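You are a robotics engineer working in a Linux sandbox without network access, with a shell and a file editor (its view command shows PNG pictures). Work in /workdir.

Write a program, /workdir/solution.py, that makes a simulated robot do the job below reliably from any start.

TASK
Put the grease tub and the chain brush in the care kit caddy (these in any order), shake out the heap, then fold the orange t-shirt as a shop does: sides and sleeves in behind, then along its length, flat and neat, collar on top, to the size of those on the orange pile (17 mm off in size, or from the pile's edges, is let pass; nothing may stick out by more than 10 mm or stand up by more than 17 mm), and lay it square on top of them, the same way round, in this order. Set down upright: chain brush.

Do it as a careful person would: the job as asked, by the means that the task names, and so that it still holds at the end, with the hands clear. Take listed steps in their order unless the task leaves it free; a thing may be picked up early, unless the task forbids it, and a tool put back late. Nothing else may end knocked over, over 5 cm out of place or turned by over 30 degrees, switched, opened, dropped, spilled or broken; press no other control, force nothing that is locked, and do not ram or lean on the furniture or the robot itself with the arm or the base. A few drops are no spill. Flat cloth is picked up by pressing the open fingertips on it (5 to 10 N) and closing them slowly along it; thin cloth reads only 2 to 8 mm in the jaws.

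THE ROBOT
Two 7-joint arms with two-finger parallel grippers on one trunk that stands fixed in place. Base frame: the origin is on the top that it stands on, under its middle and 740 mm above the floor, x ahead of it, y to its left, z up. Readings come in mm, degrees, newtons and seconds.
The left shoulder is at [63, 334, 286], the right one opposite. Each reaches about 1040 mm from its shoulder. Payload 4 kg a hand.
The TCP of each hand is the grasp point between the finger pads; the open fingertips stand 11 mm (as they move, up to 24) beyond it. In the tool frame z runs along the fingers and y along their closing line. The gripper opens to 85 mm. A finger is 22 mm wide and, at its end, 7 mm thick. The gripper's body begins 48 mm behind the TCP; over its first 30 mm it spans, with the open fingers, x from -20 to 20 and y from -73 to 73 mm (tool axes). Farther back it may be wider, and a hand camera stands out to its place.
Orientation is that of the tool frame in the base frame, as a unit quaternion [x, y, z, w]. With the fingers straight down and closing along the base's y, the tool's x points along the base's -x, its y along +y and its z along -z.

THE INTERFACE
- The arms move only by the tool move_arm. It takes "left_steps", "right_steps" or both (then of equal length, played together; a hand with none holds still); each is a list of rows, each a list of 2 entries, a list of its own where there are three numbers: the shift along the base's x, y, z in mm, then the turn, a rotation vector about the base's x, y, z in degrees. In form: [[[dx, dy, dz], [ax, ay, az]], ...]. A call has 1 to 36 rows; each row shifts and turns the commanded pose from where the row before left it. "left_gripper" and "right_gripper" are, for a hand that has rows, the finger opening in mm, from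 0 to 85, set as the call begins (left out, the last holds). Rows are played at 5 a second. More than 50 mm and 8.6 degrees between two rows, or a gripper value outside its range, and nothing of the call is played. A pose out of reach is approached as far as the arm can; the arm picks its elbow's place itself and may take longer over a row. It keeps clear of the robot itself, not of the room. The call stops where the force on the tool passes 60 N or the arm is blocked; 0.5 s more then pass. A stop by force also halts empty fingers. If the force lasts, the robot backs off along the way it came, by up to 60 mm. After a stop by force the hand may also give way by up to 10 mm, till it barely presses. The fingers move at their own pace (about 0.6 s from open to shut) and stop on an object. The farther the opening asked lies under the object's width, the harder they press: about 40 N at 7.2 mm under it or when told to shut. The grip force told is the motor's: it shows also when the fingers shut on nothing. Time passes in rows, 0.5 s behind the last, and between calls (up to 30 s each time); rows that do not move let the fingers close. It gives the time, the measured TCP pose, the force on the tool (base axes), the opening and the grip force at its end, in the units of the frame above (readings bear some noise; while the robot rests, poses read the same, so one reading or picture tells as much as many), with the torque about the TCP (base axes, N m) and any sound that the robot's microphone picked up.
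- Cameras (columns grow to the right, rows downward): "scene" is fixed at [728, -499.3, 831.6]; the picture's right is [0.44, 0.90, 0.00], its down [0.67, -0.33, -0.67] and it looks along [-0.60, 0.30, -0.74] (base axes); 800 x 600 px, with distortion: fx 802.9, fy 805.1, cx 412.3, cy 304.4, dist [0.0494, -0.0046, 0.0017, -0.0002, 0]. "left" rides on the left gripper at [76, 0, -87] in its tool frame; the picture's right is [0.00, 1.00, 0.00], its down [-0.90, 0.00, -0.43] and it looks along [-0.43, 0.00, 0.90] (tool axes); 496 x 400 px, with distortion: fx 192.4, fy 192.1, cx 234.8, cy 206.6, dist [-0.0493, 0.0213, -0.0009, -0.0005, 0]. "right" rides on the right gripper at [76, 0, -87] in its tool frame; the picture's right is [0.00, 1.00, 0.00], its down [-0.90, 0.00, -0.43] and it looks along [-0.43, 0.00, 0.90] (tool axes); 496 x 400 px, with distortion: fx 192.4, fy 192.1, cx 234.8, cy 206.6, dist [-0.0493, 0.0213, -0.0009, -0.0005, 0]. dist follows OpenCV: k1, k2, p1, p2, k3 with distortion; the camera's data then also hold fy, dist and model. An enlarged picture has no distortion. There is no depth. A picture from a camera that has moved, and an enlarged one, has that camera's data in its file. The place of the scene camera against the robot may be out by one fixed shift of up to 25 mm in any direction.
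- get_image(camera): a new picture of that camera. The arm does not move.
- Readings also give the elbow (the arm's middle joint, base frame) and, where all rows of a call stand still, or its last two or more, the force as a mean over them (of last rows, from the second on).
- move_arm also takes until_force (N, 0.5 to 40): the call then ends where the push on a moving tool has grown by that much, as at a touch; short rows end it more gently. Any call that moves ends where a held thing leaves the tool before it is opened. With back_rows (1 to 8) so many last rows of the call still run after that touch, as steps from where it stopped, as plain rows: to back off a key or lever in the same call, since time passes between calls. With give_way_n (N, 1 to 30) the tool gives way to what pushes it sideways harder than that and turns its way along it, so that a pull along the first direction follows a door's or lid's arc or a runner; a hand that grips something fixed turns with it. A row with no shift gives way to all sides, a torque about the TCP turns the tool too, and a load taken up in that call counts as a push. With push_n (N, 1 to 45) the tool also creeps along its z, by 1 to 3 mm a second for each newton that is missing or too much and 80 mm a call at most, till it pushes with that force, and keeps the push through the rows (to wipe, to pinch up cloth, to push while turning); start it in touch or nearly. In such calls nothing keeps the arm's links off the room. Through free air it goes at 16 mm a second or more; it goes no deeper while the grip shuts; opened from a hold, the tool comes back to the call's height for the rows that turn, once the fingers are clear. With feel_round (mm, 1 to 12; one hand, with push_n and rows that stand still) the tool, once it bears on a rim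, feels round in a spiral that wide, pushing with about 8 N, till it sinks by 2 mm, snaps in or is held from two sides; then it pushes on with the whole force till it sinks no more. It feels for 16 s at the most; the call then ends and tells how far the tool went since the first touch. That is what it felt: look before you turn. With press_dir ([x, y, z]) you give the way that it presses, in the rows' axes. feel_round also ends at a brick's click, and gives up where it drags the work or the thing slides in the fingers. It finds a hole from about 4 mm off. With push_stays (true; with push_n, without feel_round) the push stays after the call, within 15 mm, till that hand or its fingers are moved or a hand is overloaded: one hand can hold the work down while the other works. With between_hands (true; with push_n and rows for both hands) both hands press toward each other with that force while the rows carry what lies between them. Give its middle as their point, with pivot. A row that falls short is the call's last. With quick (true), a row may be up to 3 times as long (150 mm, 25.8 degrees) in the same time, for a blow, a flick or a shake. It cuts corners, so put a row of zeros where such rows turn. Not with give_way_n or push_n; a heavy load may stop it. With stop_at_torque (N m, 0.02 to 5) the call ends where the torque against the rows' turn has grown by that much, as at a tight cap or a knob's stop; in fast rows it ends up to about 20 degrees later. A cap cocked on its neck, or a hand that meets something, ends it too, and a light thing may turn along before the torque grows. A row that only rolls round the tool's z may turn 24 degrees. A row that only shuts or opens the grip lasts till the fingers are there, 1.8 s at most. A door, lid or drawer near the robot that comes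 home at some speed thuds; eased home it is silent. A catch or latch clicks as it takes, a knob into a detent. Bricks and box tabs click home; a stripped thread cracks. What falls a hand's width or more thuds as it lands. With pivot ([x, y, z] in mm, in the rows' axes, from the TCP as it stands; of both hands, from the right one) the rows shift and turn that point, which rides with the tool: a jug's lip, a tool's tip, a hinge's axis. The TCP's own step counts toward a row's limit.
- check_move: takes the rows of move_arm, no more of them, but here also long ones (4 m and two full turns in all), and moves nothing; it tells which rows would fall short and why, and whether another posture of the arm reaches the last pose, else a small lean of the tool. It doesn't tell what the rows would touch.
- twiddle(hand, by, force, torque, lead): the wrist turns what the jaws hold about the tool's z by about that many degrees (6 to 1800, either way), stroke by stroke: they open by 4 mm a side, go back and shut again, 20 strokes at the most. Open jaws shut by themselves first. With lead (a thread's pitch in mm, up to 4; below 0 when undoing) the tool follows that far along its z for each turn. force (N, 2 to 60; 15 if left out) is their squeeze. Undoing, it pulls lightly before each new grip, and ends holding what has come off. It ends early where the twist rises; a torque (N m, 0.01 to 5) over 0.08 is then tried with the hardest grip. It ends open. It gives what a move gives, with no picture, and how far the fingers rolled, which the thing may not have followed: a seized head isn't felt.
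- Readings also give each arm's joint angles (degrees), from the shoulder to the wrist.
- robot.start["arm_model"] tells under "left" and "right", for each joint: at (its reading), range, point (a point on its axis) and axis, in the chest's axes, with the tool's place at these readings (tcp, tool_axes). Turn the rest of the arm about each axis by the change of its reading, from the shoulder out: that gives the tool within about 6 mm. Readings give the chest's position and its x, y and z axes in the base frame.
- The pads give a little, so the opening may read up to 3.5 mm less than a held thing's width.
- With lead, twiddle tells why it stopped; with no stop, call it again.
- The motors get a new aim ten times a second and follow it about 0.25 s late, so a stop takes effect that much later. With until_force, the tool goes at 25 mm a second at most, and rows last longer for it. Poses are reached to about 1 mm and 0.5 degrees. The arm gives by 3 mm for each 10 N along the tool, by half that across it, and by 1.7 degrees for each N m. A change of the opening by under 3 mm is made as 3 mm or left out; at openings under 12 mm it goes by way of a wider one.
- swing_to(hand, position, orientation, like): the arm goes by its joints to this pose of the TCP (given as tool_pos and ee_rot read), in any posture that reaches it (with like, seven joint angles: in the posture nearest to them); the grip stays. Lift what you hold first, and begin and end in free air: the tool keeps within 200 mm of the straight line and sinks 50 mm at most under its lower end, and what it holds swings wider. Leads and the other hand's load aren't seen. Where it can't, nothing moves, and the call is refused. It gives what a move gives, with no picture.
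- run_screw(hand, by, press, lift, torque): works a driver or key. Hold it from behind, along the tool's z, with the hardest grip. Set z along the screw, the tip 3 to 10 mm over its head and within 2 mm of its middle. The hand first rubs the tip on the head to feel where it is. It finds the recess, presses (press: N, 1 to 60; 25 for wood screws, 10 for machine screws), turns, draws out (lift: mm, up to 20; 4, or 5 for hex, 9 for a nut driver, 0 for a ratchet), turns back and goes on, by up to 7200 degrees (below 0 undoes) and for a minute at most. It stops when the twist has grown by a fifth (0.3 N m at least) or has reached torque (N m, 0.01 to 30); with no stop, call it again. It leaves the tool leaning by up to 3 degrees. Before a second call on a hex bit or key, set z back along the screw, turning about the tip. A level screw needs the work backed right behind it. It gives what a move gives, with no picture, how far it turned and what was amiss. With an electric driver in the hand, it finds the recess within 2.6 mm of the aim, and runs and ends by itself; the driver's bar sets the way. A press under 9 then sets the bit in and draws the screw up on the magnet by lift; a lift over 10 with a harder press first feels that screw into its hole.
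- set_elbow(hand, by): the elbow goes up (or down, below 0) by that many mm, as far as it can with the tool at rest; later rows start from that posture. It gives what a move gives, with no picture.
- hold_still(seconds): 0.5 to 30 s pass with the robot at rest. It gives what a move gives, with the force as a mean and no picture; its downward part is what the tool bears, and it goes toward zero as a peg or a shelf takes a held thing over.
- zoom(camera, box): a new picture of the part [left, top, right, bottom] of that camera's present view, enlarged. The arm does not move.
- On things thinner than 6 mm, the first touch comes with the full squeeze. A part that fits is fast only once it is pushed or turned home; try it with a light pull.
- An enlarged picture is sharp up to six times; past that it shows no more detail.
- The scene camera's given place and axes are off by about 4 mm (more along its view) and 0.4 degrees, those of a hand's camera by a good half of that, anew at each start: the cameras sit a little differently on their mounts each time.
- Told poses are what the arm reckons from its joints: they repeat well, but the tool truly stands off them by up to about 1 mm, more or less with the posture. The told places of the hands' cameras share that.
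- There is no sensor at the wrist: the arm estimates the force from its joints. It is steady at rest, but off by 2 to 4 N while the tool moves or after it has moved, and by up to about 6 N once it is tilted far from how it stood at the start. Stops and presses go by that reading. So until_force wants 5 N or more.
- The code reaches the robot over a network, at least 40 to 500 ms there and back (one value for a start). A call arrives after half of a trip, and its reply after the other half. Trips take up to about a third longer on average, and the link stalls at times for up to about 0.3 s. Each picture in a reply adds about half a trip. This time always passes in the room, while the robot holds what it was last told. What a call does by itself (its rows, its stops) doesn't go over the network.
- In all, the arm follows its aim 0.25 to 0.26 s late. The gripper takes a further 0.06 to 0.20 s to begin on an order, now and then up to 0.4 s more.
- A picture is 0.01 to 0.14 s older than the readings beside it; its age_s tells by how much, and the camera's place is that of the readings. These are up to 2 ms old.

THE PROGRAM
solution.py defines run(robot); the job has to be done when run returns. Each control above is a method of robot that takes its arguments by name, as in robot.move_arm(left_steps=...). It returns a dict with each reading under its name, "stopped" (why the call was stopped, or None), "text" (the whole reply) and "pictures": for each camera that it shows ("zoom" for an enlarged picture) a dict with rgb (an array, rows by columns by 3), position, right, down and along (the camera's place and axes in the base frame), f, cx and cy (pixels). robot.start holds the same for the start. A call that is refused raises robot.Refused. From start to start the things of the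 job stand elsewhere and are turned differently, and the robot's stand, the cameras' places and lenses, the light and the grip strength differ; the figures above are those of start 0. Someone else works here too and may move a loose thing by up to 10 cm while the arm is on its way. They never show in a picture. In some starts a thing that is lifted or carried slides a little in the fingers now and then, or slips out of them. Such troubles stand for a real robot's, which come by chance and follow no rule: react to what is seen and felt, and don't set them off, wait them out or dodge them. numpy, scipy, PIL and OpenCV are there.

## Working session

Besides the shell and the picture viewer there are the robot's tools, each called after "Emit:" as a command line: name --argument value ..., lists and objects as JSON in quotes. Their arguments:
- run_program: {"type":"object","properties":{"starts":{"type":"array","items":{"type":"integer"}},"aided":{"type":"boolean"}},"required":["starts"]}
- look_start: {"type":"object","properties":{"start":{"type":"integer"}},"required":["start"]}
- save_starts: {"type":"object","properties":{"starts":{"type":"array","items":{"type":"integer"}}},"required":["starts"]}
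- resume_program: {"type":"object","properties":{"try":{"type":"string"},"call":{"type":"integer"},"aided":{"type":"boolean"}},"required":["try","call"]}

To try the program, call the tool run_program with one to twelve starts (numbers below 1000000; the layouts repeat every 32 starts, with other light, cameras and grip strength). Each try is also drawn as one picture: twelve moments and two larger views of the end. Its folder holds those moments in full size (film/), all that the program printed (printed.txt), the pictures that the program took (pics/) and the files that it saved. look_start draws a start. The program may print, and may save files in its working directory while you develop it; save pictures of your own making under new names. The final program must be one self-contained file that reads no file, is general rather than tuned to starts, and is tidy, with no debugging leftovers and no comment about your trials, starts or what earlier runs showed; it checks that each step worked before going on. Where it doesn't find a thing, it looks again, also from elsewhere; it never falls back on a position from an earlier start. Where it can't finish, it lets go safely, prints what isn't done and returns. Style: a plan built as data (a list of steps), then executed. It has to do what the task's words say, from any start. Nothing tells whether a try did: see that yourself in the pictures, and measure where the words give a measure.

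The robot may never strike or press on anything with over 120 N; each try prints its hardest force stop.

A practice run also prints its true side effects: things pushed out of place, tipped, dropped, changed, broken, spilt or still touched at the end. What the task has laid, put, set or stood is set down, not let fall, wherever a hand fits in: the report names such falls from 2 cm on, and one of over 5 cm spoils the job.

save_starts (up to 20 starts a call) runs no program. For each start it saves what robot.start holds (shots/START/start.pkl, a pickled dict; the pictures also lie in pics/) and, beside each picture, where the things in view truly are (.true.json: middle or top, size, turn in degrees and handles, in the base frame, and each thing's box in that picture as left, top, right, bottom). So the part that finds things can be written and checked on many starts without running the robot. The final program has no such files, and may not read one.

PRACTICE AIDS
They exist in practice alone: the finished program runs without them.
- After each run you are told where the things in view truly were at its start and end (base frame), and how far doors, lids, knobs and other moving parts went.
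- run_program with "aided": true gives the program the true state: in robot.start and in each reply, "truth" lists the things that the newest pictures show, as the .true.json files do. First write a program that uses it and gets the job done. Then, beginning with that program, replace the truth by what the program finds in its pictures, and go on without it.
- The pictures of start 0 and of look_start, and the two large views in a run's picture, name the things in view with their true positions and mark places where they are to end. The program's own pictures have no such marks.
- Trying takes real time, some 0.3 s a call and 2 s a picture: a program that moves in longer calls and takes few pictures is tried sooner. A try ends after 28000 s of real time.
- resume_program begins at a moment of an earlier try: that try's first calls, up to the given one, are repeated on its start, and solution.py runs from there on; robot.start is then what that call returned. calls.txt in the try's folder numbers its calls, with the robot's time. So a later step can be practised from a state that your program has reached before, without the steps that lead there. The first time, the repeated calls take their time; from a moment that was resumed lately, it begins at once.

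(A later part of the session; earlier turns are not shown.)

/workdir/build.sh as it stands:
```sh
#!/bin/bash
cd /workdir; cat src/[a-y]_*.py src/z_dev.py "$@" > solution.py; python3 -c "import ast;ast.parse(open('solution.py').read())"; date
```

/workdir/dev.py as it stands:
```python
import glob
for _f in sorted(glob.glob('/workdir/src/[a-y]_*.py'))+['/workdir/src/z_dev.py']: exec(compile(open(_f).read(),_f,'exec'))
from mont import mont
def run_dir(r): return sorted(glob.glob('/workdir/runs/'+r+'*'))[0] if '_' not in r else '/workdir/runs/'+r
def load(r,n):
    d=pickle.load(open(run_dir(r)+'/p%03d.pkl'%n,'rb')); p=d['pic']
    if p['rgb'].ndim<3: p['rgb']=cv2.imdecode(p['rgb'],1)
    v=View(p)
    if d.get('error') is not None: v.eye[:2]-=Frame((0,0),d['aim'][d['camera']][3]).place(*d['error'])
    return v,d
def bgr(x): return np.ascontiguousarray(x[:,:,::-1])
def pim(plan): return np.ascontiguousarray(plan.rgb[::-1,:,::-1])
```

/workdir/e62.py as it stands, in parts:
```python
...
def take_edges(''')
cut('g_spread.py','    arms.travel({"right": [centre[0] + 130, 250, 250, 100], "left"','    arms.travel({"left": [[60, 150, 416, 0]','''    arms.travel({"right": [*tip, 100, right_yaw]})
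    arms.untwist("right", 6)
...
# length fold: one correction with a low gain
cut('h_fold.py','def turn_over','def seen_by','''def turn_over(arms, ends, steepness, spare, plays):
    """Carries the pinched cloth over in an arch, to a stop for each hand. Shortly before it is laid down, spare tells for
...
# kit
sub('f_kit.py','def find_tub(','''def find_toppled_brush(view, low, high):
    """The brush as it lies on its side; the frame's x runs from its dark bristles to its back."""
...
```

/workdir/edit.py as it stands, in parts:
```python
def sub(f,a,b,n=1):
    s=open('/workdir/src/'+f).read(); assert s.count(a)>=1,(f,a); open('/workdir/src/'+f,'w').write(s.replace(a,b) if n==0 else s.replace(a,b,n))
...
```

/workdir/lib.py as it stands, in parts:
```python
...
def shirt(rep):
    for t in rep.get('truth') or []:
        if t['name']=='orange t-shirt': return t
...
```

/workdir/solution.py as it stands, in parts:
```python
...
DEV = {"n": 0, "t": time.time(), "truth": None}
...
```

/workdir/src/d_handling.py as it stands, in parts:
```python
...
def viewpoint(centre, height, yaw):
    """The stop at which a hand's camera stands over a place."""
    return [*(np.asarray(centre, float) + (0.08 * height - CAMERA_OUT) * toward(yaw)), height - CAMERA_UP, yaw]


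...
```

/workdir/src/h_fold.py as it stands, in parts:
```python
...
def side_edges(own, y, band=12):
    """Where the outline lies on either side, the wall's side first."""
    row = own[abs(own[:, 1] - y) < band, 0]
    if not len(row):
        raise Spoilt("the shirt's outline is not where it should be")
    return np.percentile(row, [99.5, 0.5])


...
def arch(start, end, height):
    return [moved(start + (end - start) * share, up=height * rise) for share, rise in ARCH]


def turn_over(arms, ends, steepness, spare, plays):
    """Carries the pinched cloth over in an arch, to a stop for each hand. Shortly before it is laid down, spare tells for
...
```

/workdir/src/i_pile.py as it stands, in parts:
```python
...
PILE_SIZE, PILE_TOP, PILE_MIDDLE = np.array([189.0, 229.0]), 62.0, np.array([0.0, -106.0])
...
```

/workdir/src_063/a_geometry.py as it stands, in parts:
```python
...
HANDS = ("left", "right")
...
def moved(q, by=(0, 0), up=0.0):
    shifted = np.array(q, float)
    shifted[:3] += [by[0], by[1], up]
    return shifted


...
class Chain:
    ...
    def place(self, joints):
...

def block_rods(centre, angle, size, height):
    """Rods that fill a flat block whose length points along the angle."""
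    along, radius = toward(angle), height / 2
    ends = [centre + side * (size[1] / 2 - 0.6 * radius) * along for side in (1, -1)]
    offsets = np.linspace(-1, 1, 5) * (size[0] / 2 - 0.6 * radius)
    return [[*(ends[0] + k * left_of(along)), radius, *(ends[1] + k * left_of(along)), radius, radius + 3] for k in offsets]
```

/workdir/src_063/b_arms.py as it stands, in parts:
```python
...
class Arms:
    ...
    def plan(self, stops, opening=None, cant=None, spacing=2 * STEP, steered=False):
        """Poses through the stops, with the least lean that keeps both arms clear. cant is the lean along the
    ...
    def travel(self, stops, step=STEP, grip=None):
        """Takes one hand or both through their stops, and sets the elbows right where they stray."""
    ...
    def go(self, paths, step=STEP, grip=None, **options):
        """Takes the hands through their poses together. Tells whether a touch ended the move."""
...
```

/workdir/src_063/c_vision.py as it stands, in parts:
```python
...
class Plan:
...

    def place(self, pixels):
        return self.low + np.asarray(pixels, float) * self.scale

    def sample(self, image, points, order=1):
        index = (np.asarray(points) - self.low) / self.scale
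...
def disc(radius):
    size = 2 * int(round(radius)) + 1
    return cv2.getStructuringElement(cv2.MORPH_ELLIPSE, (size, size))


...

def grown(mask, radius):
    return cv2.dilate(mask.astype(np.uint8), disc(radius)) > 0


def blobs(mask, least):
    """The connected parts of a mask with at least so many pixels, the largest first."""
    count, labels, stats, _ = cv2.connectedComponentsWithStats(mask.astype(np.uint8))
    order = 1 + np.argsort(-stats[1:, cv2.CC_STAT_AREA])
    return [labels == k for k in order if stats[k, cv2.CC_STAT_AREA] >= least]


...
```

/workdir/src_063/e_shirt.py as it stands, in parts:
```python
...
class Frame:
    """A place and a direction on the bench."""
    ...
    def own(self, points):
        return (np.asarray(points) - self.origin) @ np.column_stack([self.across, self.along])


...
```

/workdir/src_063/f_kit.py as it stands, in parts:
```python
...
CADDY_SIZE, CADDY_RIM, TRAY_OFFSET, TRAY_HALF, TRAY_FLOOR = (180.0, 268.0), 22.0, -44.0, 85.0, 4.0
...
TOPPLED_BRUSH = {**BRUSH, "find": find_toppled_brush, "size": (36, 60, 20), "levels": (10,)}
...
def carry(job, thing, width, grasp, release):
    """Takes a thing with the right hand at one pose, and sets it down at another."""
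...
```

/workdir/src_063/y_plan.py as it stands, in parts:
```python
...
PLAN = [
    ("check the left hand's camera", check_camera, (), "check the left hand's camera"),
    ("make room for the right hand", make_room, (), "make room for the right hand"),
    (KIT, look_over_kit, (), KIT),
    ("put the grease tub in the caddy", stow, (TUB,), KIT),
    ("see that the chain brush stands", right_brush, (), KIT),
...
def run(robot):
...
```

```bash
cd /workdir; cat src/i_pile.py src/y_plan.py; cat src/z_dev.py | head -40
```

```text
# ---------------------------------------------------------------------------------------------
# Onto the pile
# ---------------------------------------------------------------------------------------------
PILE_AREA = ((-560.0, BENCH_EDGE), (-60.0, 220.0))
PILE_VIEWS = ((-270, -30), (-350, -60), (-240, -110))
PILE_SIZE, PILE_TOP, PILE_MIDDLE = np.array([189.0, 229.0]), 62.0, np.array([0.0, -106.0])
DRAWN_OUT = ((-0.085, 1.04), (0.09, 0.87), (0.37, 0.64), (0.645, 0.385), (0.855, 0.17))


def round_post(arms, to_pile):
    """Swings the left arm between its own foot and the post, to the pile's side of them or back."""
    here, there = (-20, -100) if to_pile else (-100, -20)
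    if (heading(arms.aim["left"][:2] - FOOT["left"]) < -60) != to_pile:
        arms.travel({"left": [*(FOOT["left"] + 235 * toward(here)), 385, here - 20]})
        arms.swing("left", np.array([*(FOOT["left"] + 235 * toward(there)), 385, there - 20, 0, 0]))


def find_pile(job):
    """Finds the top shirt of the orange pile, and the way its collar points."""
    arms = job.arms
    round_post(arms, True)
    centre = find_cloth(arms, "left", [viewpoint(place, 480, -120) for place in PILE_VIEWS], PILE_AREA, PILE_TOP - 10)
    for height, yaw in ((420, -120), (440, -100), (400, -140)):
        arms.travel({"left": viewpoint(centre, height, yaw)})
        plan = close_look(arms, "left", centre - 190, centre + 190, PILE_TOP - 10)
        mask = cloth_mask(plan)
        centre = plan.grid[mask].mean(0)
        fits = [fit_outline(plan, mask, FOLDED, Frame(centre + 113 * toward(angle), angle)) for angle in (60, 90, 120)]
        job.pile, misfit = min(fits, key=lambda fit: np.abs(fit[1]).mean())
        log("pile", job.pile.origin.round(), round(job.pile.angle, 1), np.abs(misfit).mean().round(1)) #DEV
        if np.abs(misfit).mean() < 6:
            round_post(arms, False)
            return
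    raise Trouble("the pile's outline is not clear")


def clear_bottles(job):
    """Draws the folded shirt back by its fold, where a bottle leaves no room for a hand at its shoulders."""
    for _ in range(2):
        survey(job, -120, 400, 12)
        own = align_frame(job, -200)
        bottles = [job.shirt.own(centre) for centre, height in job.bottles if height > 50]
        room = min([y + 0.5 * max(abs(abs(x) - 72) - 25, 0) for x, y in bottles if y > -30], default=np.inf)
        log("room", np.round(room)) #DEV
        if room > 36:
            return
        fold = job.shirt.place(0, own[abs(own[:, 0]) < 12, 1].min())
        tug(job.arms, fold, -job.shirt.along, min(56 - room, 35), 0, -100)
        job.sight = None


def hanging(frame, width, z):
    """Stops for both hands as they hold the folded shirt by its shoulders; the frame points the way its collar will."""
    return pair(frame.origin, frame.angle - 90, width, z, (frame.angle - 270, frame.angle + 90))


def pinch_layers(arms, shirt, places, inner, outer):
    """Pinches the folded shirt from its upper edge to a line across it, with the inner fingers kept on that line."""
    opening, width = outer - inner, places[1] - places[0]
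    line = Frame(shirt.place(places.mean(), (inner + outer) / 2), shirt.angle + 180)
    arms.grip(HANDS, opening)
    arms.steer(in_turn(hanging(line, width, 40)), cant=-4)
    arms.go({hand: grazing(arms.aim[hand], opening) for hand in HANDS}, step=10)
    for gap in (*np.linspace(opening, 15, 5)[1:], 0):
        by = (opening - 15) / 8 - 0.5 if gap else 3
        arms.go({hand: grazing(moved(arms.aim[hand], by * line.along), max(gap, 10)) for hand in HANDS}, grip=gap)


def hangs_below(arms, frame, level):
    """Whether cloth hangs down past a level, between the hands."""
    view = arms.look("scene")
    x, z = np.meshgrid(np.arange(-110.0, 110, 2), np.arange(0.0, 300, 2))
    pixels = view.project(np.dstack([frame.place(x, 0), z])).astype(np.float32)
    cloth = opened(orange(cv2.remap(view.rgb, pixels[..., 0], pixels[..., 1], cv2.INTER_LINEAR)), 2)
    log("hangs to", [z[cloth & (abs(x - k) < 15)].min(initial=999) for k in (-60, 0, 60)], "level", round(level)) #DEV
    return np.sum(cloth & (z < level)) > 60


def take_shoulders(job):
    """Pinches all layers of the folded shirt at both its shoulders, and lifts it."""
    own = align_frame(job, -200)
    arms, shirt = job.arms, job.shirt
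    rows = np.array([side_edges(own, -50, 6), side_edges(own, -90, 25)])
    places, top = np.array([rows[:, 1].max() + 20, rows[:, 0].min() - 20]), collar_top(own)
    edge = max(own[abs(own[:, 0] - x) < 9, 1].max() for x in places)
    fold = np.mean([own[abs(own[:, 0] - x) < 15, 1].min() for x in places / 2])
    inner = top - np.clip(85 + 1.6 * (top - fold - 235), 70, 115)
    line = Frame(shirt.place(places.mean(), inner + 40), shirt.angle + 180)
    log("shoulders", rows.round().tolist(), "top", top.round(), "edge", edge.round(), "L", (top - fold).round(), "inner", (inner - top).round()) #DEV
    arms.travel({"left": [*line.place(130, 60), 240, line.angle - 270]})
    arms.travel({"right": [[400, 120, 260, 130], [*line.place(-110, -20), 220, line.angle + 30]]})
    arms.steer(in_turn(hanging(line, np.ptp(places) + 30, 130)))
    pinch_layers(arms, shirt, places, inner, min(edge + 2, inner + 84))
    if min(arms.gap(hand) for hand in HANDS) < 5.3:
        log("layers again", arms.gap("left"), arms.gap("right")) #DEV
        arms.grip(HANDS, 26)
        arms.go({hand: moved(arms.aim[hand], up=45) for hand in HANDS}, step=12)
        places, inner = places + [4, -4], inner - 9
        pinch_layers(arms, shirt, places, inner, min(edge + 2, inner + 84))
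    line, width, reach = Frame(shirt.place(places.mean(), inner + 9), line.angle), np.ptp(places), inner - fold + 5

    def lead(*way):
        arms.steer(in_turn(*[hanging(Frame(line.place(0, y), line.angle), width, z) for y, z in way]), step=25)

    def all_layers():
        log("layers", arms.gap("left"), arms.gap("right")) #DEV
        return min(arms.gap(hand) for hand in HANDS) > 3.2

    way_back = [(0, 10)]
    if all_layers():
        lead((15, 55), (50, 120))
        way_back = [(15, 55), (-5, 12)]
    if all_layers():
        lead((105, 175), (155, 240), (160, 320))
        way_back = [(250, 400), (310, 380), (310, 330), (190, 220), (60, 90), (-35, 12)]
    if all_layers() and not hangs_below(arms, Frame(line.place(0, 160), line.angle), 320 - reach - 75):
        job.held = width, reach, top - fold - 16
        return
    lead(*way_back)
    stroke_out(arms, shirt.along, 25, {hand: 12 for hand in HANDS})
    raise Trouble("a hand does not hold all layers")


def lay_on_pile(job):
    """Carries the hanging shirt round the post and draws it onto the pile, its fold first."""
    arms, pile, (width, reach, length) = job.arms, job.pile, job.held
    fold = PILE_MIDDLE[1] + 1.5 - length / 2

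    def over_pile(*way):
        return in_turn(*[hanging(Frame(pile.place(0, y), pile.angle), width, PILE_TOP + z) for y, z in way])

    clear = reach + 62
    way = [Frame((10, 160), 125), Frame((-120, 90), 110), Frame((pile.origin[0] - 10, 40), (pile.angle + 100) / 2)]
    arms.steer(in_turn(*[hanging(frame, width, PILE_TOP + clear + z) for frame, z in zip(way, (-20, 0, 0))]), step=35)
    arms.steer(over_pile((-130, clear), (fold - 8, clear - 12)), step=30)
    check_hold(arms, HANDS)
    arms.steer(over_pile(*[(fold + y * reach, z * reach) for y, z in DRAWN_OUT], (fold + reach, 10)), step=20, spacing=22)
    check_hold(arms, HANDS)
    arms.grip(HANDS, 36)
    with contextlib.suppress(OutOfReach):
        arms.steer(over_pile((fold + reach + 8, 14), (5, 14)), step=12, spacing=25, graze=True)
    with contextlib.suppress(OutOfReach):
        arms.steer({hand: [moved(arms.aim[hand][:4], -10 * pile.along, 50)] for hand in HANDS}, step=25)
    arms.steer(in_turn(hanging(Frame(pile.place(0, -60), pile.angle), width + 50, 240)), step=25, spacing=70)
    arms.steer({"right": [[-50, 110, 260, 170], [200, 150, 300, 120]]}, spacing=70)


def top_shirt(job):
    """The places that the laid shirt covers, in the pile's frame, and its height at each."""
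    if job.relief is None:
        arms, centre, yaw, views = job.arms, job.pile.place(0, -112), -120, []
        for side in (0, -1, 1):
            arms.travel({"left": viewpoint(centre + side * 70 * left_of(toward(yaw)), 410, yaw)}, grip=60)
            arms.untwist("left")
            views.append(close_view(arms, "left", centre - 150, centre + 150, 80))
        log("PILE", DEV["n"] - 4) #DEV
        x, y = np.meshgrid(np.arange(-125, 125.0), np.arange(-255, 40.0))
        height = relief(views, job.pile.place(x, y), PILE_TOP + np.arange(-4, 62, 1.5)) - PILE_TOP
        height = ndimage.gaussian_filter(height, 3)
        pixels = views[0].project(np.dstack([job.pile.place(x, y), PILE_TOP + np.maximum(height, 8)])).astype(np.float32)
        colour = closed(orange(cv2.remap(views[0].rgb, pixels[..., 0], pixels[..., 1], cv2.INTER_LINEAR)), 12)
        raised = height > np.where((y > -58) & (abs(x) < 45), 2, 11)
        parts = blobs(opened(ndimage.binary_fill_holes(ndimage.binary_fill_holes(colour) & raised), 4), 20000)
        if not parts:
            raise Trouble("the shirt is not seen on the pile")
        rim = (ndimage.distance_transform_edt(parts[0]) < 9) & (y < -45)
        height[rim] = np.minimum(height[rim], np.median(height[parts[0]]))
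        job.relief = np.stack([x, y], -1)[parts[0]], height[parts[0]]
        log("edges", top_edges(job.relief[0]).round().tolist(), "high", job.relief[1].max().round()) #DEV
    return job.relief


def top_edges(own):
    """The laid shirt's lowest x and y, and its highest x and y."""
    sides = np.median([side_edges(own, y, 5) for y in range(-180, -40, 10)], 0)
    fold = np.percentile([own[abs(own[:, 0] - x) < 3, 1].min(initial=0) for x in range(-70, 71, 5)], 20)
    return np.array([[sides[1], fold], [sides[0], own[:, 1].max()]])


def humps(own, height, least):
    """The places that stand up, from the fold to the collar."""
    least = min(least, np.median(height) + 11)
    height, found = height * np.all(np.abs(own - PILE_MIDDLE) < [84, 108], 1), []
    while height.max() > least and len(found) < 7:
        found.append(np.clip(own[np.argmax(height)], PILE_MIDDLE - [74, 98], PILE_MIDDLE + [74, 104]))
        log("pat", found[-1], height.max().round()) #DEV
        height[norm(own - found[-1]) < 36] = 0
    return sorted(found, key=lambda hump: hump[1])


def press(job, x, way, turn):
    """Leads the left hand's fingertips along a way on the pile, given as y and height, from above and back up."""
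    arms, pile = job.arms, job.pile
    (first, _), (last, _) = way[0], way[-1]
    yaw = nearest_yaw("left", pile.place(x, first), pile.angle + turn, -130 - 0.67 * turn)
    arms.travel({"left": [*pile.place(x, first), PILE_TOP + 70, yaw]}, grip=22)
    end = grazing(arms.plan({"left": [[*pile.place(x, last), PILE_TOP + 9, yaw]]}, cant=0)["left"][-1], 22)
    arms.go({"left": [moved(end, (y - last) * pile.along, PILE_TOP + z + 1) for y, z in [(first, 70), *way, (last, 70)]]}, step=21)
    job.relief = None


def pat_down(job, limits):
    """Presses the places that stand up, once for each of some heights."""
    for least in limits:
        for x, y in humps(*top_shirt(job), least):
            press(job, x, [(y, 9), (y, 9)], 0)


def smooth_collar(job):
    """Strokes both ends of the collar outward."""
    own = top_shirt(job)[0]
    neck = np.mean(top_edges(own)[:, 0])
    for side in (1, -1):
        half = own[abs(side * (own[:, 0] - neck) - 50) < 32]
        x, y = half[half[:, 1] > half[:, 1].max() - 3].mean(0)
        log("collar", round(x), round(y)) #DEV
        press(job, x, [(y - 34, 40), (y - 24, 20), (y - 14, 14), (y - 4, 13), (y + 4, 13)], 90)


def fold_at(own, x):
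    return np.median([own[abs(own[:, 0] - x - k) < 3, 1].min(initial=0) for k in range(-15, 16, 5)])


def draw_square(job):
    """Draws the shirt by its fold or by its shoulders, where it lies askew or its ends lie off those of the pile."""
    arms, pile = job.arms, job.pile
    for most_aside in (10, 16):
        own = top_shirt(job)[0]
        fold, top = top_edges(own)[:, 1]
        aside = np.mean([side_edges(own, fold + y, 5) for y in (40, 55, 70)])
        slant = fold_at(own, aside + 55) - fold_at(own, aside - 55)
        askew, spare = abs(aside) > most_aside or abs(slant) > 13, np.clip(PILE_SIZE[1] - 8 - (top - fold), 0, 12)
        beyond = np.array([PILE_MIDDLE[1] - fold, top - PILE_MIDDLE[1]]) - PILE_SIZE[1] / 2
        if not askew and spare < 7 and beyond.max() < 7 and beyond.min() > -14:
            return
        to_fold, to_collar = (spare + np.array([1, -1]) * (beyond[1] - beyond[0])) / 2
        log("square", beyond.round(), "to", round(to_fold), round(to_collar), "aside", round(aside), "slant", round(slant)) #DEV
        if askew or to_fold > 4:
            x = np.clip(aside + 2.5 * slant, -52, 60)
            by = np.clip(to_fold + 0.7 * (fold_at(own, x) - fold) + 7, 10, 32)
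            tug(arms, pile.place(x, fold_at(own, x)), -pile.along, by, PILE_TOP + 5, -190, np.clip(-aside, -25, 25) * pile.across)
            job.relief = None
        if to_collar > 6 and not askew:
            for x in (-66, 66):
                edge = pile.place(x, own[abs(own[:, 0] - x) < 8, 1].max())
                tug(arms, edge, pile.along, min(to_collar + 6, 24), PILE_TOP + 5, -190)
            job.relief = None


def check_pile(job):
    """Measures the laid shirt against the pile."""
    own, height = top_shirt(job)
    edges = top_edges(own)
    size, off = edges[1] - edges[0] - PILE_SIZE, np.abs(edges - PILE_MIDDLE) - PILE_SIZE / 2
    if max(np.abs(size).max(), np.abs(off).max()) > 17:
        raise Trouble("it is off by %.0f mm in size and by %.0f mm at an edge" % (np.abs(size).max(), np.abs(off).max()))
    if height.max() > np.median(height) + 17:
        raise Trouble("a part stands up by %.0f mm" % (height.max() - np.median(height)))


# ---------------------------------------------------------------------------------------------
# The plan. Each step has a name, an action with its arguments, and the step from which the work
# is taken up again if it goes wrong (None where that would not help).
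# ---------------------------------------------------------------------------------------------
KIT, HEAP, SIDES = "find the care kit", "open the heap", "fold the first side in"
PLAN = [
    ("check the left hand's camera", check_camera, (), "check the left hand's camera"),
    ("make room for the right hand", make_room, (), "make room for the right hand"),
    (KIT, look_over_kit, (), KIT),
    ("put the grease tub in the caddy", stow, (TUB,), KIT),
    ("see that the chain brush stands", right_brush, (), KIT),
    ("put the chain brush in the caddy", stow, (BRUSH,), KIT),
    ("leave the chain brush upright", right_brush, (), KIT),
    (HEAP, open_heap, (), HEAP),
    ("shake the shirt by its sleeves", shake_by_sleeves, (), HEAP),
    ("shake the shirt by its hem", shake_by_hem, (), HEAP),
    ("lay the shirt face down", lay_face_down, (), HEAP),
    ("stretch the sleeves", stretch_sleeves, (), SIDES),
    (SIDES, fold_side, (-1,), SIDES),
    ("fold the second side in", fold_side, (1,), SIDES),
    ("fold the shirt along its length", fold_length, (), SIDES),
    ("find the pile", find_pile, (), "find the pile"),
    ("make room at the shirt's shoulders", clear_bottles, (), SIDES),
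    ("lift the folded shirt", take_shoulders, (), SIDES),
    ("lay the shirt on the pile", lay_on_pile, (), None),
    ("pat the shirt flat", pat_down, ((30,),), "pat the shirt flat"),
    ("smooth the collar", smooth_collar, (), "draw the shirt square"),
    ("draw the shirt square", draw_square, (), "pat down what still stands up"),
    ("pat down what still stands up", pat_down, ((32, 33, 34),), "pat down what still stands up"),
    ("get the shirt square and flat on the pile", check_pile, (), None),
]
TRIES = 3


class Job:
    """What is known about the bench."""

    def __init__(self, robot):
        self.arms = Arms(robot)
        self.caddy, self.bottles, self.places = None, [], {}
        self.shirt, self.sight, self.held = None, None, None
        self.pile, self.relief = None, None


def let_go(job):
    """Sets down what the hands hold, opens them and draws them back."""
    arms, job.sight, job.relief = job.arms, None, None
    shut = [hand for hand in HANDS if arms.opening[hand] < max(arms.gap(hand) - 3, 1)]
    high = {hand: arms.aim[hand] for hand in shut if arms.gap(hand) > 0.6 and arms.aim[hand][2] > 12}
    with contextlib.suppress(Trouble, arms.robot.Refused):
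        if any(arms.gap(hand) > 15 for hand in high):
            arms.go({hand: moved(q, up=8 - q[2]) for hand, q in high.items()}, step=5, until_force=7)
        elif high:
            arms.go(arms.plan({hand: [moved(q[:4], up=12 - q[2])] for hand, q in high.items()}), step=10, until_force=9)
    for hand in HANDS:
        with contextlib.suppress(Trouble, arms.robot.Refused):
            if hand in shut:
                arms.grip([hand], min(arms.gap(hand) + 20, 85))
            if arms.aim[hand][2] < 130:
                arms.go({hand: backed_off(arms.aim[hand], 90)}, step=20)


def run(robot):
    job, names = Job(robot), [step[0] for step in PLAN]
    index, failures = 0, []
    while index < len(PLAN):
        name, action, arguments, again = PLAN[index]
        log("==", name, "call", DEV.get("calls", 0), "pic", DEV["n"]) #DEV
        dev_save(job, name) #DEV
        try:
            action(job, *arguments)
            index += 1
        except (Trouble, robot.Refused, ValueError, IndexError) as trouble:
            print("Could not %s: %s." % (name, trouble))
            log("TROUBLE", repr(trouble), "" if isinstance(trouble, Trouble) else __import__("traceback").format_exc()) #DEV
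            let_go(job)
            failures.append(name)
            if again is None or failures.count(name) == TRIES:
                print("Not done: %s." % "; ".join(names[index:]))
                return
            index = names.index(HEAP if isinstance(trouble, Spoilt) and again == SIDES else again)
    print("Done: the tub and the brush are in the caddy, and the folded shirt lies on the pile.")


import pickle, time, builtins
def log(*a):
    with open("log.txt", "a") as f: builtins.print(*a, file=f)
DEV = {"n": 0, "t": time.time(), "truth": None}
def dev_shirt(reply):
    for t in reply.get("truth") or []:
        if t["name"] == "orange t-shirt":
            DEV["truth"] = t
            return t
def dev_corners():
    t = DEV["truth"]
    return np.array([BENCH.T @ c for c in t["own_corners"] + [t["neck"]]])
def trace_move(arms, chains, first, reply, before, options):
    for line in reply["text"].split("\n"):
        if not line.startswith(("left_", "right_", "time_s", "chest", "left joints", "right joints", "stopped in row 1 (", "stops so")):
            log("   >", line[:200])
    n = len(next(iter(chains.values()))[first:first + 37])
    full = {h: chains[h][first:first + 37] if h in chains else np.tile(arms.aim[h], (n, 1)) for h in HANDS}
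    sw = {h: np.linspace(arms.chain[h].swivel(before[h]), arms.chain[h].swivel(arms.joints(h)), n) for h in HANDS}
    DEV["calls"] = DEV.get("calls", 0) + 1
    for h in chains:
        c = full[h]
        cl = clearances(h, c, arms.gap(h), sw[h], arms.things, arm_balls(other(h), full[other(h)], arms.gap(other(h)), sw[other(h)])[0])
        tight = {k: (int(v.min()), int(v.argmin())) for k, v in cl.items() if v.min() < 10}
        q = arms.measured(h)
        log("#%d %s %2d r%3.0f t%.1f" % (DEV["calls"], h[0], len(c) - 1, time.time() - DEV["t"], reply["time_s"]), np.round(q).astype(int).tolist(),
              "e%.1f" % norm(q[:3] - arms.aim[h][:3]), "F", np.round(arms.force(h)).astype(int).tolist(), "gap", arms.gap(h),
              options or "", "sw%d" % sw[h][-1], "q", " ".join("%d" % j for j in arms.joints(h)), ("TIGHT %s" % tight) if tight else "")
    DEV["t"] = time.time()
def trace_picture(arms, camera, box, reply):
    DEV["n"] += 1
    DEV["calls"] = DEV.get("calls", 0) + 1
    t = dev_shirt(reply)
    log("#%d pic" % DEV["calls"], DEV["n"], camera, "zoom" if box is not None else "", *([np.round(dev_corners()).astype(int).tolist(), "open", t["lies_open"], "top", t["top_z"]] if t else []))
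    p = dict(reply["pictures"][camera if box is None else "zoom"])
    p["rgb"] = cv2.imencode(".png", p["rgb"])[1]
    pickle.dump({"pic": p, "truth": reply.get("truth"), "aim": arms.aim, "camera": camera, "error": arms.camera_error.get(camera)}, open("p%03d.pkl" % DEV["n"], "wb"))
    DEV["t"] = time.time()
```

```bash
cd /workdir; cat > final.sh <<'EOF'
#!/bin/bash
cd /workdir; cat src/[a-y]_*.py | grep -v '#DEV' > solution.py; python3 -c "import ast;ast.parse(open('solution.py').read())"; wc -l solution.py; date
EOF
chmod +x final.sh
cat > unused.py <<'EOF'
import ast, re, collections, builtins, symtable
src=open('solution.py').read(); tree=ast.parse(src)
words=collections.Counter()
for n in ast.walk(tree):
    if isinstance(n,ast.Name) and isinstance(n.ctx,ast.Load): words[n.id]+=1
    if isinstance(n,ast.Attribute) and isinstance(n.ctx,ast.Load): words['.'+n.attr]+=1
top=set()
for n in tree.body:
    if isinstance(n,(ast.FunctionDef,ast.ClassDef)):
        top.add(n.name)
        if not words[n.name]: print('unused',n.name)
        if isinstance(n,ast.ClassDef):
            for m in n.body:
                if isinstance(m,ast.FunctionDef) and not words['.'+m.name] and not m.name.startswith('__'): print('unused method',n.name,m.name)
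    if isinstance(n,ast.Assign):
        for t in ast.walk(n):
            if isinstance(t,ast.Name) and isinstance(t.ctx,ast.Store):
                top.add(t.id)
                if not words[t.id]: print('unused const',t.id)
    if isinstance(n,(ast.Import,ast.ImportFrom)):
        for a in n.names:
            top.add(a.asname or a.name)
            if not words[a.asname or a.name]: print('unused import',a.name)
for f in ast.walk(tree):
    if isinstance(f,ast.FunctionDef):
        st={n.id for n in ast.walk(f) if isinstance(n,ast.Name) and isinstance(n.ctx,ast.Store)}|{a.arg for a in f.args.args}
        ld={n.id for n in ast.walk(f) if isinstance(n,ast.Name) and isinstance(n.ctx,ast.Load)}
        u=st-ld-{'_','self'}
        if u: print('unused local',f.name,u)
def walk(t):
    for s in t.get_symbols():
        if s.is_global() and s.is_referenced() and s.get_name() not in top and not hasattr(builtins,s.get_name()): print('undefined',t.get_name(),s.get_name())
    for c in t.get_children(): walk(c)
walk(symtable.symtable(src,'s','exec'))
print('long lines',[(i+1,len(l)) for i,l in enumerate(src.split('\n')) if len(l)>132])
print(re.findall(r'.*(?:DEV|dev_|[^.]log\().*',src))
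EOF
./final.sh; python3 unused.py; grep -n "plan.place\|Plan(" solution.py; ls runs/063_start6 runs/063_start6/pics | head -30; cat fin.py
```

```text
1817 solution.py
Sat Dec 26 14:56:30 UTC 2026
unused block_rods
unused grown
unused run
unused local blobs {'count'}
long lines [(841, 134), (983, 137), (997, 133), (1211, 146), (1212, 138), (1371, 143), (1373, 145), (1480, 133)]
[]
565:        return Plan(self, low, high, z, scale)
runs/063_start6:
calls.txt
d024_heap.jpg
d026_apex.jpg
d028_hem.jpg
film
film.png
log.txt
p001.pkl
p002.pkl
p003.pkl
p004.pkl
p005.pkl
p006.pkl
p007.pkl
p008.pkl
p009.pkl
p010.pkl
p011.pkl
p012.pkl
p013.pkl
p014.pkl
p015.pkl
p016.pkl
p017.pkl
p018.pkl
p019.pkl
p020.pkl
p021.pkl
p022.pkl
"fin.py RUN [scale]: outline of the laid shirt against the true pile, before and after the pats"
from dev import *
import sys,re
run_=sys.argv[1]; sc=float(sys.argv[2]) if len(sys.argv)>2 else 1.0
def truth(r,n,f):
    for m in range(n,0,-1):
        ts=[t for t in load(r,m)[1]['truth'] or [] if f(t)]
        if ts: return max(ts,key=lambda t:t['centre'][2])
ims=[]
for d in sorted(glob.glob('runs/%s_start*'%run_),key=lambda d:int(d.split('start')[1])):
    r=d[5:]; L=open(d+'/log.txt').read(); P=[int(x) for x in re.findall(r'^PILE (\d+)',L,re.M)]
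    if not P: print(r,*re.findall('TROUBLE.*',L)); continue
    out=[]
    for n in (P[0],P[-1]):
        t=truth(r,n,lambda t:t['name'].startswith('folded')); F=Frame((BENCH.T@t['centre'])[:2],135+t['yaw']); vs=[load(r,n+k)[0] for k in (0,2,4)]
        X,Y=np.meshgrid(np.arange(125,-125,-1.),np.arange(140,-140,-1.)); G=F.place(X,Y); H=relief(vs,G,np.arange(58,124,1.5)); Z=np.maximum(ndimage.gaussian_filter(H,3),70)
        def ortho(v):
            px=v.project(np.dstack([G,Z])).astype(np.float32); return cv2.remap(cv2.GaussianBlur(v.rgb,(0,0),0.4),px[...,0],px[...,1],cv2.INTER_LINEAR)
        im=ortho(vs[0]); col=ndimage.binary_fill_holes(closed(orange(im),9))
        m=blobs(opened(ndimage.binary_fill_holes(col&((H>73)|(Y>50)&(abs(X)<45)&(H>64))),4),100)[0]
        xs=[np.nanmedian(f(np.where(m,X,np.nan)[60:220],1)) for f in (np.nanmin,np.nanmax)]; fold=np.nanmedian(np.nanmin(np.where(m,Y,np.nan)[:,65:185],0))
        s=truth(r,n+4,lambda t:t['name']=='orange t-shirt'); C=F.own(np.array([BENCH.T@c for c in s['own_corners']+[s['neck']]])[:,:2])
        out.append('x %4d..%3d (%4d..%3d) y %4d(%4d)..%3d len %d top %d med %d neck %3d,%3d hem %3d %3d'%(*xs,X[m].min(),X[m].max(),fold,Y[m].min(),Y[m].max(),Y[m].max()-Y[m].min(),s['top_z']-62,np.median(H[m])-62,*C[4],C[0,1],C[1,1]))
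    print(r[9:].rjust(3),re.findall(r' L \d+',L)[-1],re.findall(r'layers (.*)',L)[-1],out[0][out[0].index('y '):out[0].index(' med')],'->',out[1])
    im=bgr(im); im=np.clip(im*200./np.median(im[...,2][m]),0,255).astype(np.uint8)
    for c in cv2.findContours(m.astype(np.uint8),cv2.RETR_LIST,cv2.CHAIN_APPROX_NONE)[0]: im[c[::4,0,1],c[::4,0,0]]=(255,255,0)
    cv2.rectangle(im,(30,25),(219,254),(255,255,255),1); im=cv2.resize(im,None,fx=1/sc,fy=1/sc,interpolation=cv2.INTER_AREA); cv2.putText(im,r[9:],(3,16),0,0.6,(0,255,255),2); ims.append(im)
n=6; ims+=[ims[0]*0]*(-len(ims)%n)
cv2.imwrite('v/a.png',np.vstack([np.hstack(ims[i:i+n]) for i in range(0,len(ims),n)]))
```

```bash
cd /workdir; cp -r src src_063b; cat > t.py <<'EOF'
from edit import *
import re
s=open('src/a_geometry.py').read()
a=s.index('def block_rods'); s=s[:a].rstrip('\n')+'\n'
s='''"""Stows the grease tub and the chain brush in the caddy, then shakes out the orange t-shirt, folds it and lays it on its pile.

The steps are listed in PLAN, at the end of the file; run() carries them out.
"""
'''+s
open('src/a_geometry.py','w').write(s)
sub('c_vision.py','''def grown(mask, radius):
    return cv2.dilate(mask.astype(np.uint8), disc(radius)) > 0


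''','')
sub('c_vision.py','''    def place(self, pixels):
        return self.low + np.asarray(pixels, float) * self.scale

''','')
sub('c_vision.py','count, labels, stats, _ =','_, labels, stats, _ =')
sub('y_plan.py','''check_pile, (), None),''','''check_pile, (), "draw the shirt square"),''')
EOF
python3 t.py; ./final.sh; python3 - <<'EOF'
for i,l in enumerate(open('/workdir/solution.py').read().split('\n')):
    if len(l)>130: print(i+1,len(l),l)
EOF
```

```text
1806 solution.py
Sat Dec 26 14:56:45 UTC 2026
830 134     fits = [least_squares(misfit, expected + [*(k * guess.across), k / 8], x_scale=[1, 1, 0.3], diff_step=1e-3) for k in (-25, 0, 25)]
972 137     corners = caddy.place(np.array([-1, 1, 1, -1, -1]) * (CADDY_SIZE[0] / 2 - 4), np.array([-1, -1, 1, 1, -1]) * (CADDY_SIZE[1] / 2 - 4))
986 133         arms.travel({"right": [moved(arms.aim["right"][:4], up=max(150 - arms.aim["right"][2], 0)), viewpoint(centre, height, yaw)]})
1132 132     laid = np.array([*lying.origin, grasp[2] + TRAY_FLOOR, yaw, *Frame((0, 0), yaw).place(*Frame((0, 0), grasp[3]).own(grasp[4:]))])
1200 146     arms.travel({"left": [[*(fold + 10 * fold_out), 76, left_yaw], [max(centre[0] - 150, 20), 250, 236, 0], [60, 260, 476, 0], [60, 120, 476, 0]],
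1201 138                  "right": [[*(tip + [10, -10]), 86, right_yaw], [centre[0] + 110, 290, 236, 45], [390, 260, 476, 0], [390, 120, 476, 0]]})
1360 143     ends = {hand: [*shirt.place(sides[hand] * min(x + slack[hand] + 4, 222), max(y, -135)), 18, shirt.angle] for hand, (x, y) in cuffs.items()}
1362 145         arms.go(arms.plan({hand: [moved(arms.aim[hand][:4], up=10), end, moved(end, up=-10)] for hand, end in ends.items()}, spacing=20), step=6)
1453 131     grips = {hand: (x, own[abs(own[:, 0] - x) < 10, 1].min() + 9) for hand, x in zip(HANDS, side_edges(own, -395, 20) + [-16, 16])}
1469 133         turn_over(arms, {hand: np.array([*shirt.place(x, goals[hand] + hem - y), 26, yaws[hand]]) for hand, (x, y) in grips.items()},
1472 132         arms.travel({hand: arch(arms.aim[hand][:4], np.array([u, v, 12, yaw]), 80) for hand, (u, v, yaw) in spots.items()}, step=30)
1667 131     arms.go({"left": [moved(end, (y - last) * pile.along, PILE_TOP + z + 1) for y, z in [(first, 70), *way, (last, 70)]]}, step=21)
```

```bash
cd /workdir; cat > t.py <<'EOF'
from edit import *
sub('e_shirt.py','''    fits = [least_squares(misfit, expected + [*(k * guess.across), k / 8], x_scale=[1, 1, 0.3], diff_step=1e-3) for k in (-25, 0, 25)]
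''','''    fits = [least_squares(misfit, expected + [*(k * guess.across), k / 8], x_scale=[1, 1, 0.3], diff_step=1e-3)
            for k in (-25, 0, 25)]
''')
sub('f_kit.py','''    corners = caddy.place(np.array([-1, 1, 1, -1, -1]) * (CADDY_SIZE[0] / 2 - 4), np.array([-1, -1, 1, 1, -1]) * (CADDY_SIZE[1] / 2 - 4))
''','''    half = np.array(CADDY_SIZE) / 2 - 4
    corners = caddy.place(half[0] * np.array([-1, 1, 1, -1, -1]), half[1] * np.array([-1, -1, 1, 1, -1]))
''')
sub('f_kit.py','''        arms.travel({"right": [moved(arms.aim["right"][:4], up=max(150 - arms.aim["right"][2], 0)), viewpoint(centre, height, yaw)]})
''','''        risen = moved(arms.aim["right"][:4], up=max(150 - arms.aim["right"][2], 0))
        arms.travel({"right": [risen, viewpoint(centre, height, yaw)]})
''')
sub('f_kit.py','''    laid = np.array([*lying.origin, grasp[2] + TRAY_FLOOR, yaw, *Frame((0, 0), yaw).place(*Frame((0, 0), grasp[3]).own(grasp[4:]))])
    carry(job, TOPPLED_BRUSH, 36, grasp, laid)
''','''    lean = Frame((0, 0), yaw).place(*Frame((0, 0), grasp[3]).own(grasp[4:]))
    carry(job, TOPPLED_BRUSH, 36, grasp, np.array([*lying.origin, grasp[2] + TRAY_FLOOR, yaw, *lean]))
''')
sub('g_spread.py','''    arms.travel({"left": [[*(fold + 10 * fold_out), 76, left_yaw], [max(centre[0] - 150, 20), 250, 236, 0], [60, 260, 476, 0], [60, 120, 476, 0]],
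                 "right": [[*(tip + [10, -10]), 86, right_yaw], [centre[0] + 110, 290, 236, 45], [390, 260, 476, 0], [390, 120, 476, 0]]})
''','''    arms.travel({"left": [[*(fold + 10 * fold_out), 76, left_yaw], [max(centre[0] - 150, 20), 250, 236, 0],
                          [60, 260, 476, 0], [60, 120, 476, 0]],
                 "right": [[*(tip + [10, -10]), 86, right_yaw], [centre[0] + 110, 290, 236, 45],
                           [390, 260, 476, 0], [390, 120, 476, 0]]})
''')
sub('h_fold.py','''    ends = {hand: [*shirt.place(sides[hand] * min(x + slack[hand] + 4, 222), max(y, -135)), 18, shirt.angle] for hand, (x, y) in cuffs.items()}
    with contextlib.suppress(Slip):
        arms.go(arms.plan({hand: [moved(arms.aim[hand][:4], up=10), end, moved(end, up=-10)] for hand, end in ends.items()}, spacing=20), step=6)
''','''    ends = {hand: [*shirt.place(sides[hand] * min(x + slack[hand] + 4, 222), max(y, -135)), 18, shirt.angle]
            for hand, (x, y) in cuffs.items()}
    ways = {hand: [moved(arms.aim[hand][:4], up=10), end, moved(end, up=-10)] for hand, end in ends.items()}
    with contextlib.suppress(Slip):
        arms.go(arms.plan(ways, spacing=20), step=6)
''')
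sub('h_fold.py','''    grips = {hand: (x, own[abs(own[:, 0] - x) < 10, 1].min() + 9) for hand, x in zip(HANDS, side_edges(own, -395, 20) + [-16, 16])}
''','''    places = side_edges(own, -395, 20) + [-16, 16]
    grips = {hand: (x, own[abs(own[:, 0] - x) < 10, 1].min() + 9) for hand, x in zip(HANDS, places)}
''')
sub('h_fold.py','''    try:
        turn_over(arms, {hand: np.array([*shirt.place(x, goals[hand] + hem - y), 26, yaws[hand]]) for hand, (x, y) in grips.items()},
                  {hand: 0.85 for hand in HANDS}, spare, (0,))
    except Slip:
        arms.travel({hand: arch(arms.aim[hand][:4], np.array([u, v, 12, yaw]), 80) for hand, (u, v, yaw) in spots.items()}, step=30)
        raise
''','''    ends = {hand: np.array([*shirt.place(x, goals[hand] + hem - y), 26, yaws[hand]]) for hand, (x, y) in grips.items()}
    try:
        turn_over(arms, ends, {hand: 0.85 for hand in HANDS}, spare, (0,))
    except Slip:
        back = {hand: arch(arms.aim[hand][:4], np.array([u, v, 12, yaw]), 80) for hand, (u, v, yaw) in spots.items()}
        arms.travel(back, step=30)
        raise
''')
sub('i_pile.py','''    arms.go({"left": [moved(end, (y - last) * pile.along, PILE_TOP + z + 1) for y, z in [(first, 70), *way, (last, 70)]]}, step=21)
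''','''    way = [(first, 70), *way, (last, 70)]
    arms.go({"left": [moved(end, (y - last) * pile.along, PILE_TOP + z + 1) for y, z in way]}, step=21)
''')
EOF
python3 t.py; ./final.sh; python3 unused.py; cat replay.py; cat ex31r.py
```

```text
1816 solution.py
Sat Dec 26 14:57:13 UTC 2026
unused run
long lines []
[]
"replay.py RUN_start [first step]: runs solution.py on a kinematic stand-in that answers with the recorded pictures of the nearest step"
import sys,os,re,glob,pickle,cv2,numpy as np
r='/workdir/runs/'+sys.argv[1]; os.makedirs('/tmp/rp',exist_ok=True); os.chdir('/tmp/rp'); os.system('rm -f /tmp/rp/*')
G={}; exec(compile(open('/workdir/solution.py').read(),'solution.py','exec'),G); globals().update({k:v for k,v in G.items() if not k.startswith('__')})
L=open(r+'/log.txt').read(); steps=[(m[0],int(m[1])) for m in re.findall(r'== (.*) call \d+ pic (\d+)',L)]
P={}
for f in sorted(glob.glob(r+'/p*.pkl')):
    d=pickle.load(open(f,'rb')); d['pic']['rgb']=cv2.imdecode(d['pic']['rgb'],1); P[int(f[-7:-4])]=d
ALIAS={"make room at the shirt's shoulders":"lift the folded shirt","check the left hand's camera":"open the heap"}
class Robot:
    class Refused(Exception): pass
    def __init__(s):
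        s.start=pickle.load(open('/workdir/shots/%d/start.pkl'%(int(r.split('start')[1])%32),'rb')); s.r=dict(s.start); s.ch={h:Chain(h,s.start['arm_model'][h]) for h in HANDS}
    def step(s): return [l for l in open('log.txt') if l.startswith('==')][-1][3:].split(' call')[0]
    def out(s): return {**{k:v for k,v in s.r.items() if k not in('pictures','truth')},'stopped':None,'text':'time_s','time_s':0}
    def pose(s,h): return pose_from_reading(s.r[h+'_tool_pos'],s.r[h+'_ee_rot'])
    def move_arm(s,**k):
        for h in HANDS:
            for d,a in k.get(h+'_steps',[]):
                assert np.linalg.norm(d)<=(150 if k.get('quick') else 50) and np.linalg.norm(a)<=(25.8 if k.get('quick') else 8.6),(d,a)
                s.r[h+'_tool_pos']=np.add(s.r[h+'_tool_pos'],d); s.r[h+'_ee_rot']=(Rotation.from_rotvec(a,degrees=True)*Rotation.from_quat(s.r[h+'_ee_rot'])).as_quat()
                j=np.array(s.r[h+'_joint angles'])
                for _ in range(3): j=s.ch[h].nearer(j,s.pose(h))
                s.r[h+'_joint angles']=j
            if h+'_gripper' in k:
                g=k[h+'_gripper']; assert 0<=g<=85,g; s.r[h+'_finger_gap']=g or (7 if 'lift' in s.step() else 3); s.r[h+'_grip_force']=0 if g else 40
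        return s.out()
    def swing_to(s,hand,position,orientation,like):
        s.r.update({hand+'_tool_pos':position,hand+'_ee_rot':orientation,hand+'_joint angles':like}); return s.out()
    def set_elbow(s,hand,by):
        ch=s.ch[hand]; q=s.pose(hand); j=np.array(s.r[hand+'_joint angles']); z=ch.place(j)[2][3,2]+by; sw=ch.swivel(j)
        q[3]=in_range(hand,q,q[3]); s.r[hand+'_joint angles']=min((ch.posture(q,a*(np.sign(sw) if hand=='left' else -1)) for a in range(0,70,8)),key=lambda j:abs(ch.place(j)[2][3,2]-z)); return s.out()
    def get_image(s,camera,zoom=False):
        name=s.step(); name=name if name in dict(steps) else ALIAS.get(name,name); i=[n for n,_ in steps].index(name) if name in dict(steps) else None
        lo,hi=(steps[i][1],(steps[i+1][1] if i+1<len(steps) else 999)) if i is not None else (steps[-1][1]-6,999)
        at=s.pose(camera)[:3] if camera in HANDS else 0
        c=[n for n in P if lo<n<=hi and (n%1==0)] or [lo]
        n=min(c,key=lambda n:np.linalg.norm(P[n]['aim'].get(P[n]['camera'],np.zeros(3))[:3]-at)+300*(P[n]['camera']!=camera)+50*((P[n]['pic'].get('dist') is None or not np.any(P[n]['pic']['dist']))!=zoom))
        return {**s.out(),'pictures':{camera:P[n]['pic'],'zoom':P[n]['pic']}}
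    def zoom(s,camera,box): return s.get_image(camera,True)
_h=G['hangs_below']; G['hangs_below']=lambda *a:_h(*a) and False
G['run'](Robot())


_run = run
def run(robot):
    DEV["repinch"] = 1
    PLAN[:] = [p for p in PLAN if p[1] not in (stow, right_brush)]
    _run(robot)
```

```bash
cd /workdir; ./build.sh; time python3 replay.py 063_start6 2>&1 | tail -8;  time python3 replay.py 062_start33 2>&1 | tail -8; ./final.sh; python3 -c "import solution"; head -c 600 solution.py
```

```text
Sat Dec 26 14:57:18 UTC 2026
Could not put the grease tub in the caddy: the grease tub is not in the jaws.
Could not put the grease tub in the caddy: the grease tub is not in the jaws.
Could not put the grease tub in the caddy: the grease tub is not in the jaws.
Not done: put the grease tub in the caddy; see that the chain brush stands; put the chain brush in the caddy; leave the chain brush upright; open the heap; shake the shirt by its sleeves; shake the shirt by its hem; lay the shirt face down; stretch the sleeves; fold the first side in; fold the second side in; fold the shirt along its length; find the pile; make room at the shirt's shoulders; lift the folded shirt; lay the shirt on the pile; pat the shirt flat; smooth the collar; draw the shirt square; pat down what still stands up; get the shirt square and flat on the pile.
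Could not put the grease tub in the caddy: the grease tub is not in the jaws.
Could not put the grease tub in the caddy: the grease tub is not in the jaws.
Could not put the grease tub in the caddy: the grease tub is not in the jaws.
Not done: put the grease tub in the caddy; see that the chain brush stands; put the chain brush in the caddy; leave the chain brush upright; open the heap; shake the shirt by its sleeves; shake the shirt by its hem; lay the shirt face down; stretch the sleeves; fold the first side in; fold the second side in; fold the shirt along its length; find the pile; make room at the shirt's shoulders; lift the folded shirt; lay the shirt on the pile; pat the shirt flat; smooth the collar; draw the shirt square; pat down what still stands up; get the shirt square and flat on the pile.
1816 solution.py
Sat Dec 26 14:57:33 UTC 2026
"""Stows the grease tub and the chain brush in the caddy, then shakes out the orange t-shirt, folds it and lays it on its pile.

The steps are listed in PLAN, at the end of the file; run() carries them out.
"""
import contextlib

import cv2
import numpy as np
from scipy import ndimage
from scipy.optimize import least_squares
from scipy.spatial.transform import Rotation

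# ---------------------------------------------------------------------------------------------
# Geometry. Work is done in the bench frame: u along the wall, v toward the wall, z up (mm).
# A hand's pose is [u, v, z, yaw, lean
real	0m7.719s
user	0m7.070s
sys	0m0.743s

real	0m7.863s
user	0m7.201s
sys	0m0.859s
```

```bash
cd /workdir; ./build.sh ex31r.py; time python3 replay.py 063_start6 2>&1 | tail -8;  time python3 replay.py 062_start33 2>&1 | tail -8; grep -c . /tmp/rp/log.txt; grep "Traceback" -A8 /tmp/rp/log.txt | head -30; ./final.sh; python3 -c "import solution"
```

```text
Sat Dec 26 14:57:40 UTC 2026
Could not fold the second side in: a part of that side still lies outside.
Could not fold the second side in: a part of that side still lies outside.
Could not fold the second side in: a part of that side still lies outside.
Not done: fold the second side in; fold the shirt along its length; find the pile; make room at the shirt's shoulders; lift the folded shirt; lay the shirt on the pile; pat the shirt flat; smooth the collar; draw the shirt square; pat down what still stands up; get the shirt square and flat on the pile.
Could not get the shirt square and flat on the pile: it is off by 24 mm in size and by 38 mm at an edge.
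Could not get the shirt square and flat on the pile: it is off by 24 mm in size and by 38 mm at an edge.
Could not get the shirt square and flat on the pile: it is off by 24 mm in size and by 38 mm at an edge.
Not done: get the shirt square and flat on the pile.
691
1816 solution.py
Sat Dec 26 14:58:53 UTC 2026
real	0m14.419s
user	0m14.308s
sys	0m0.338s

real	0m58.113s
user	0m57.397s
sys	0m0.668s
```

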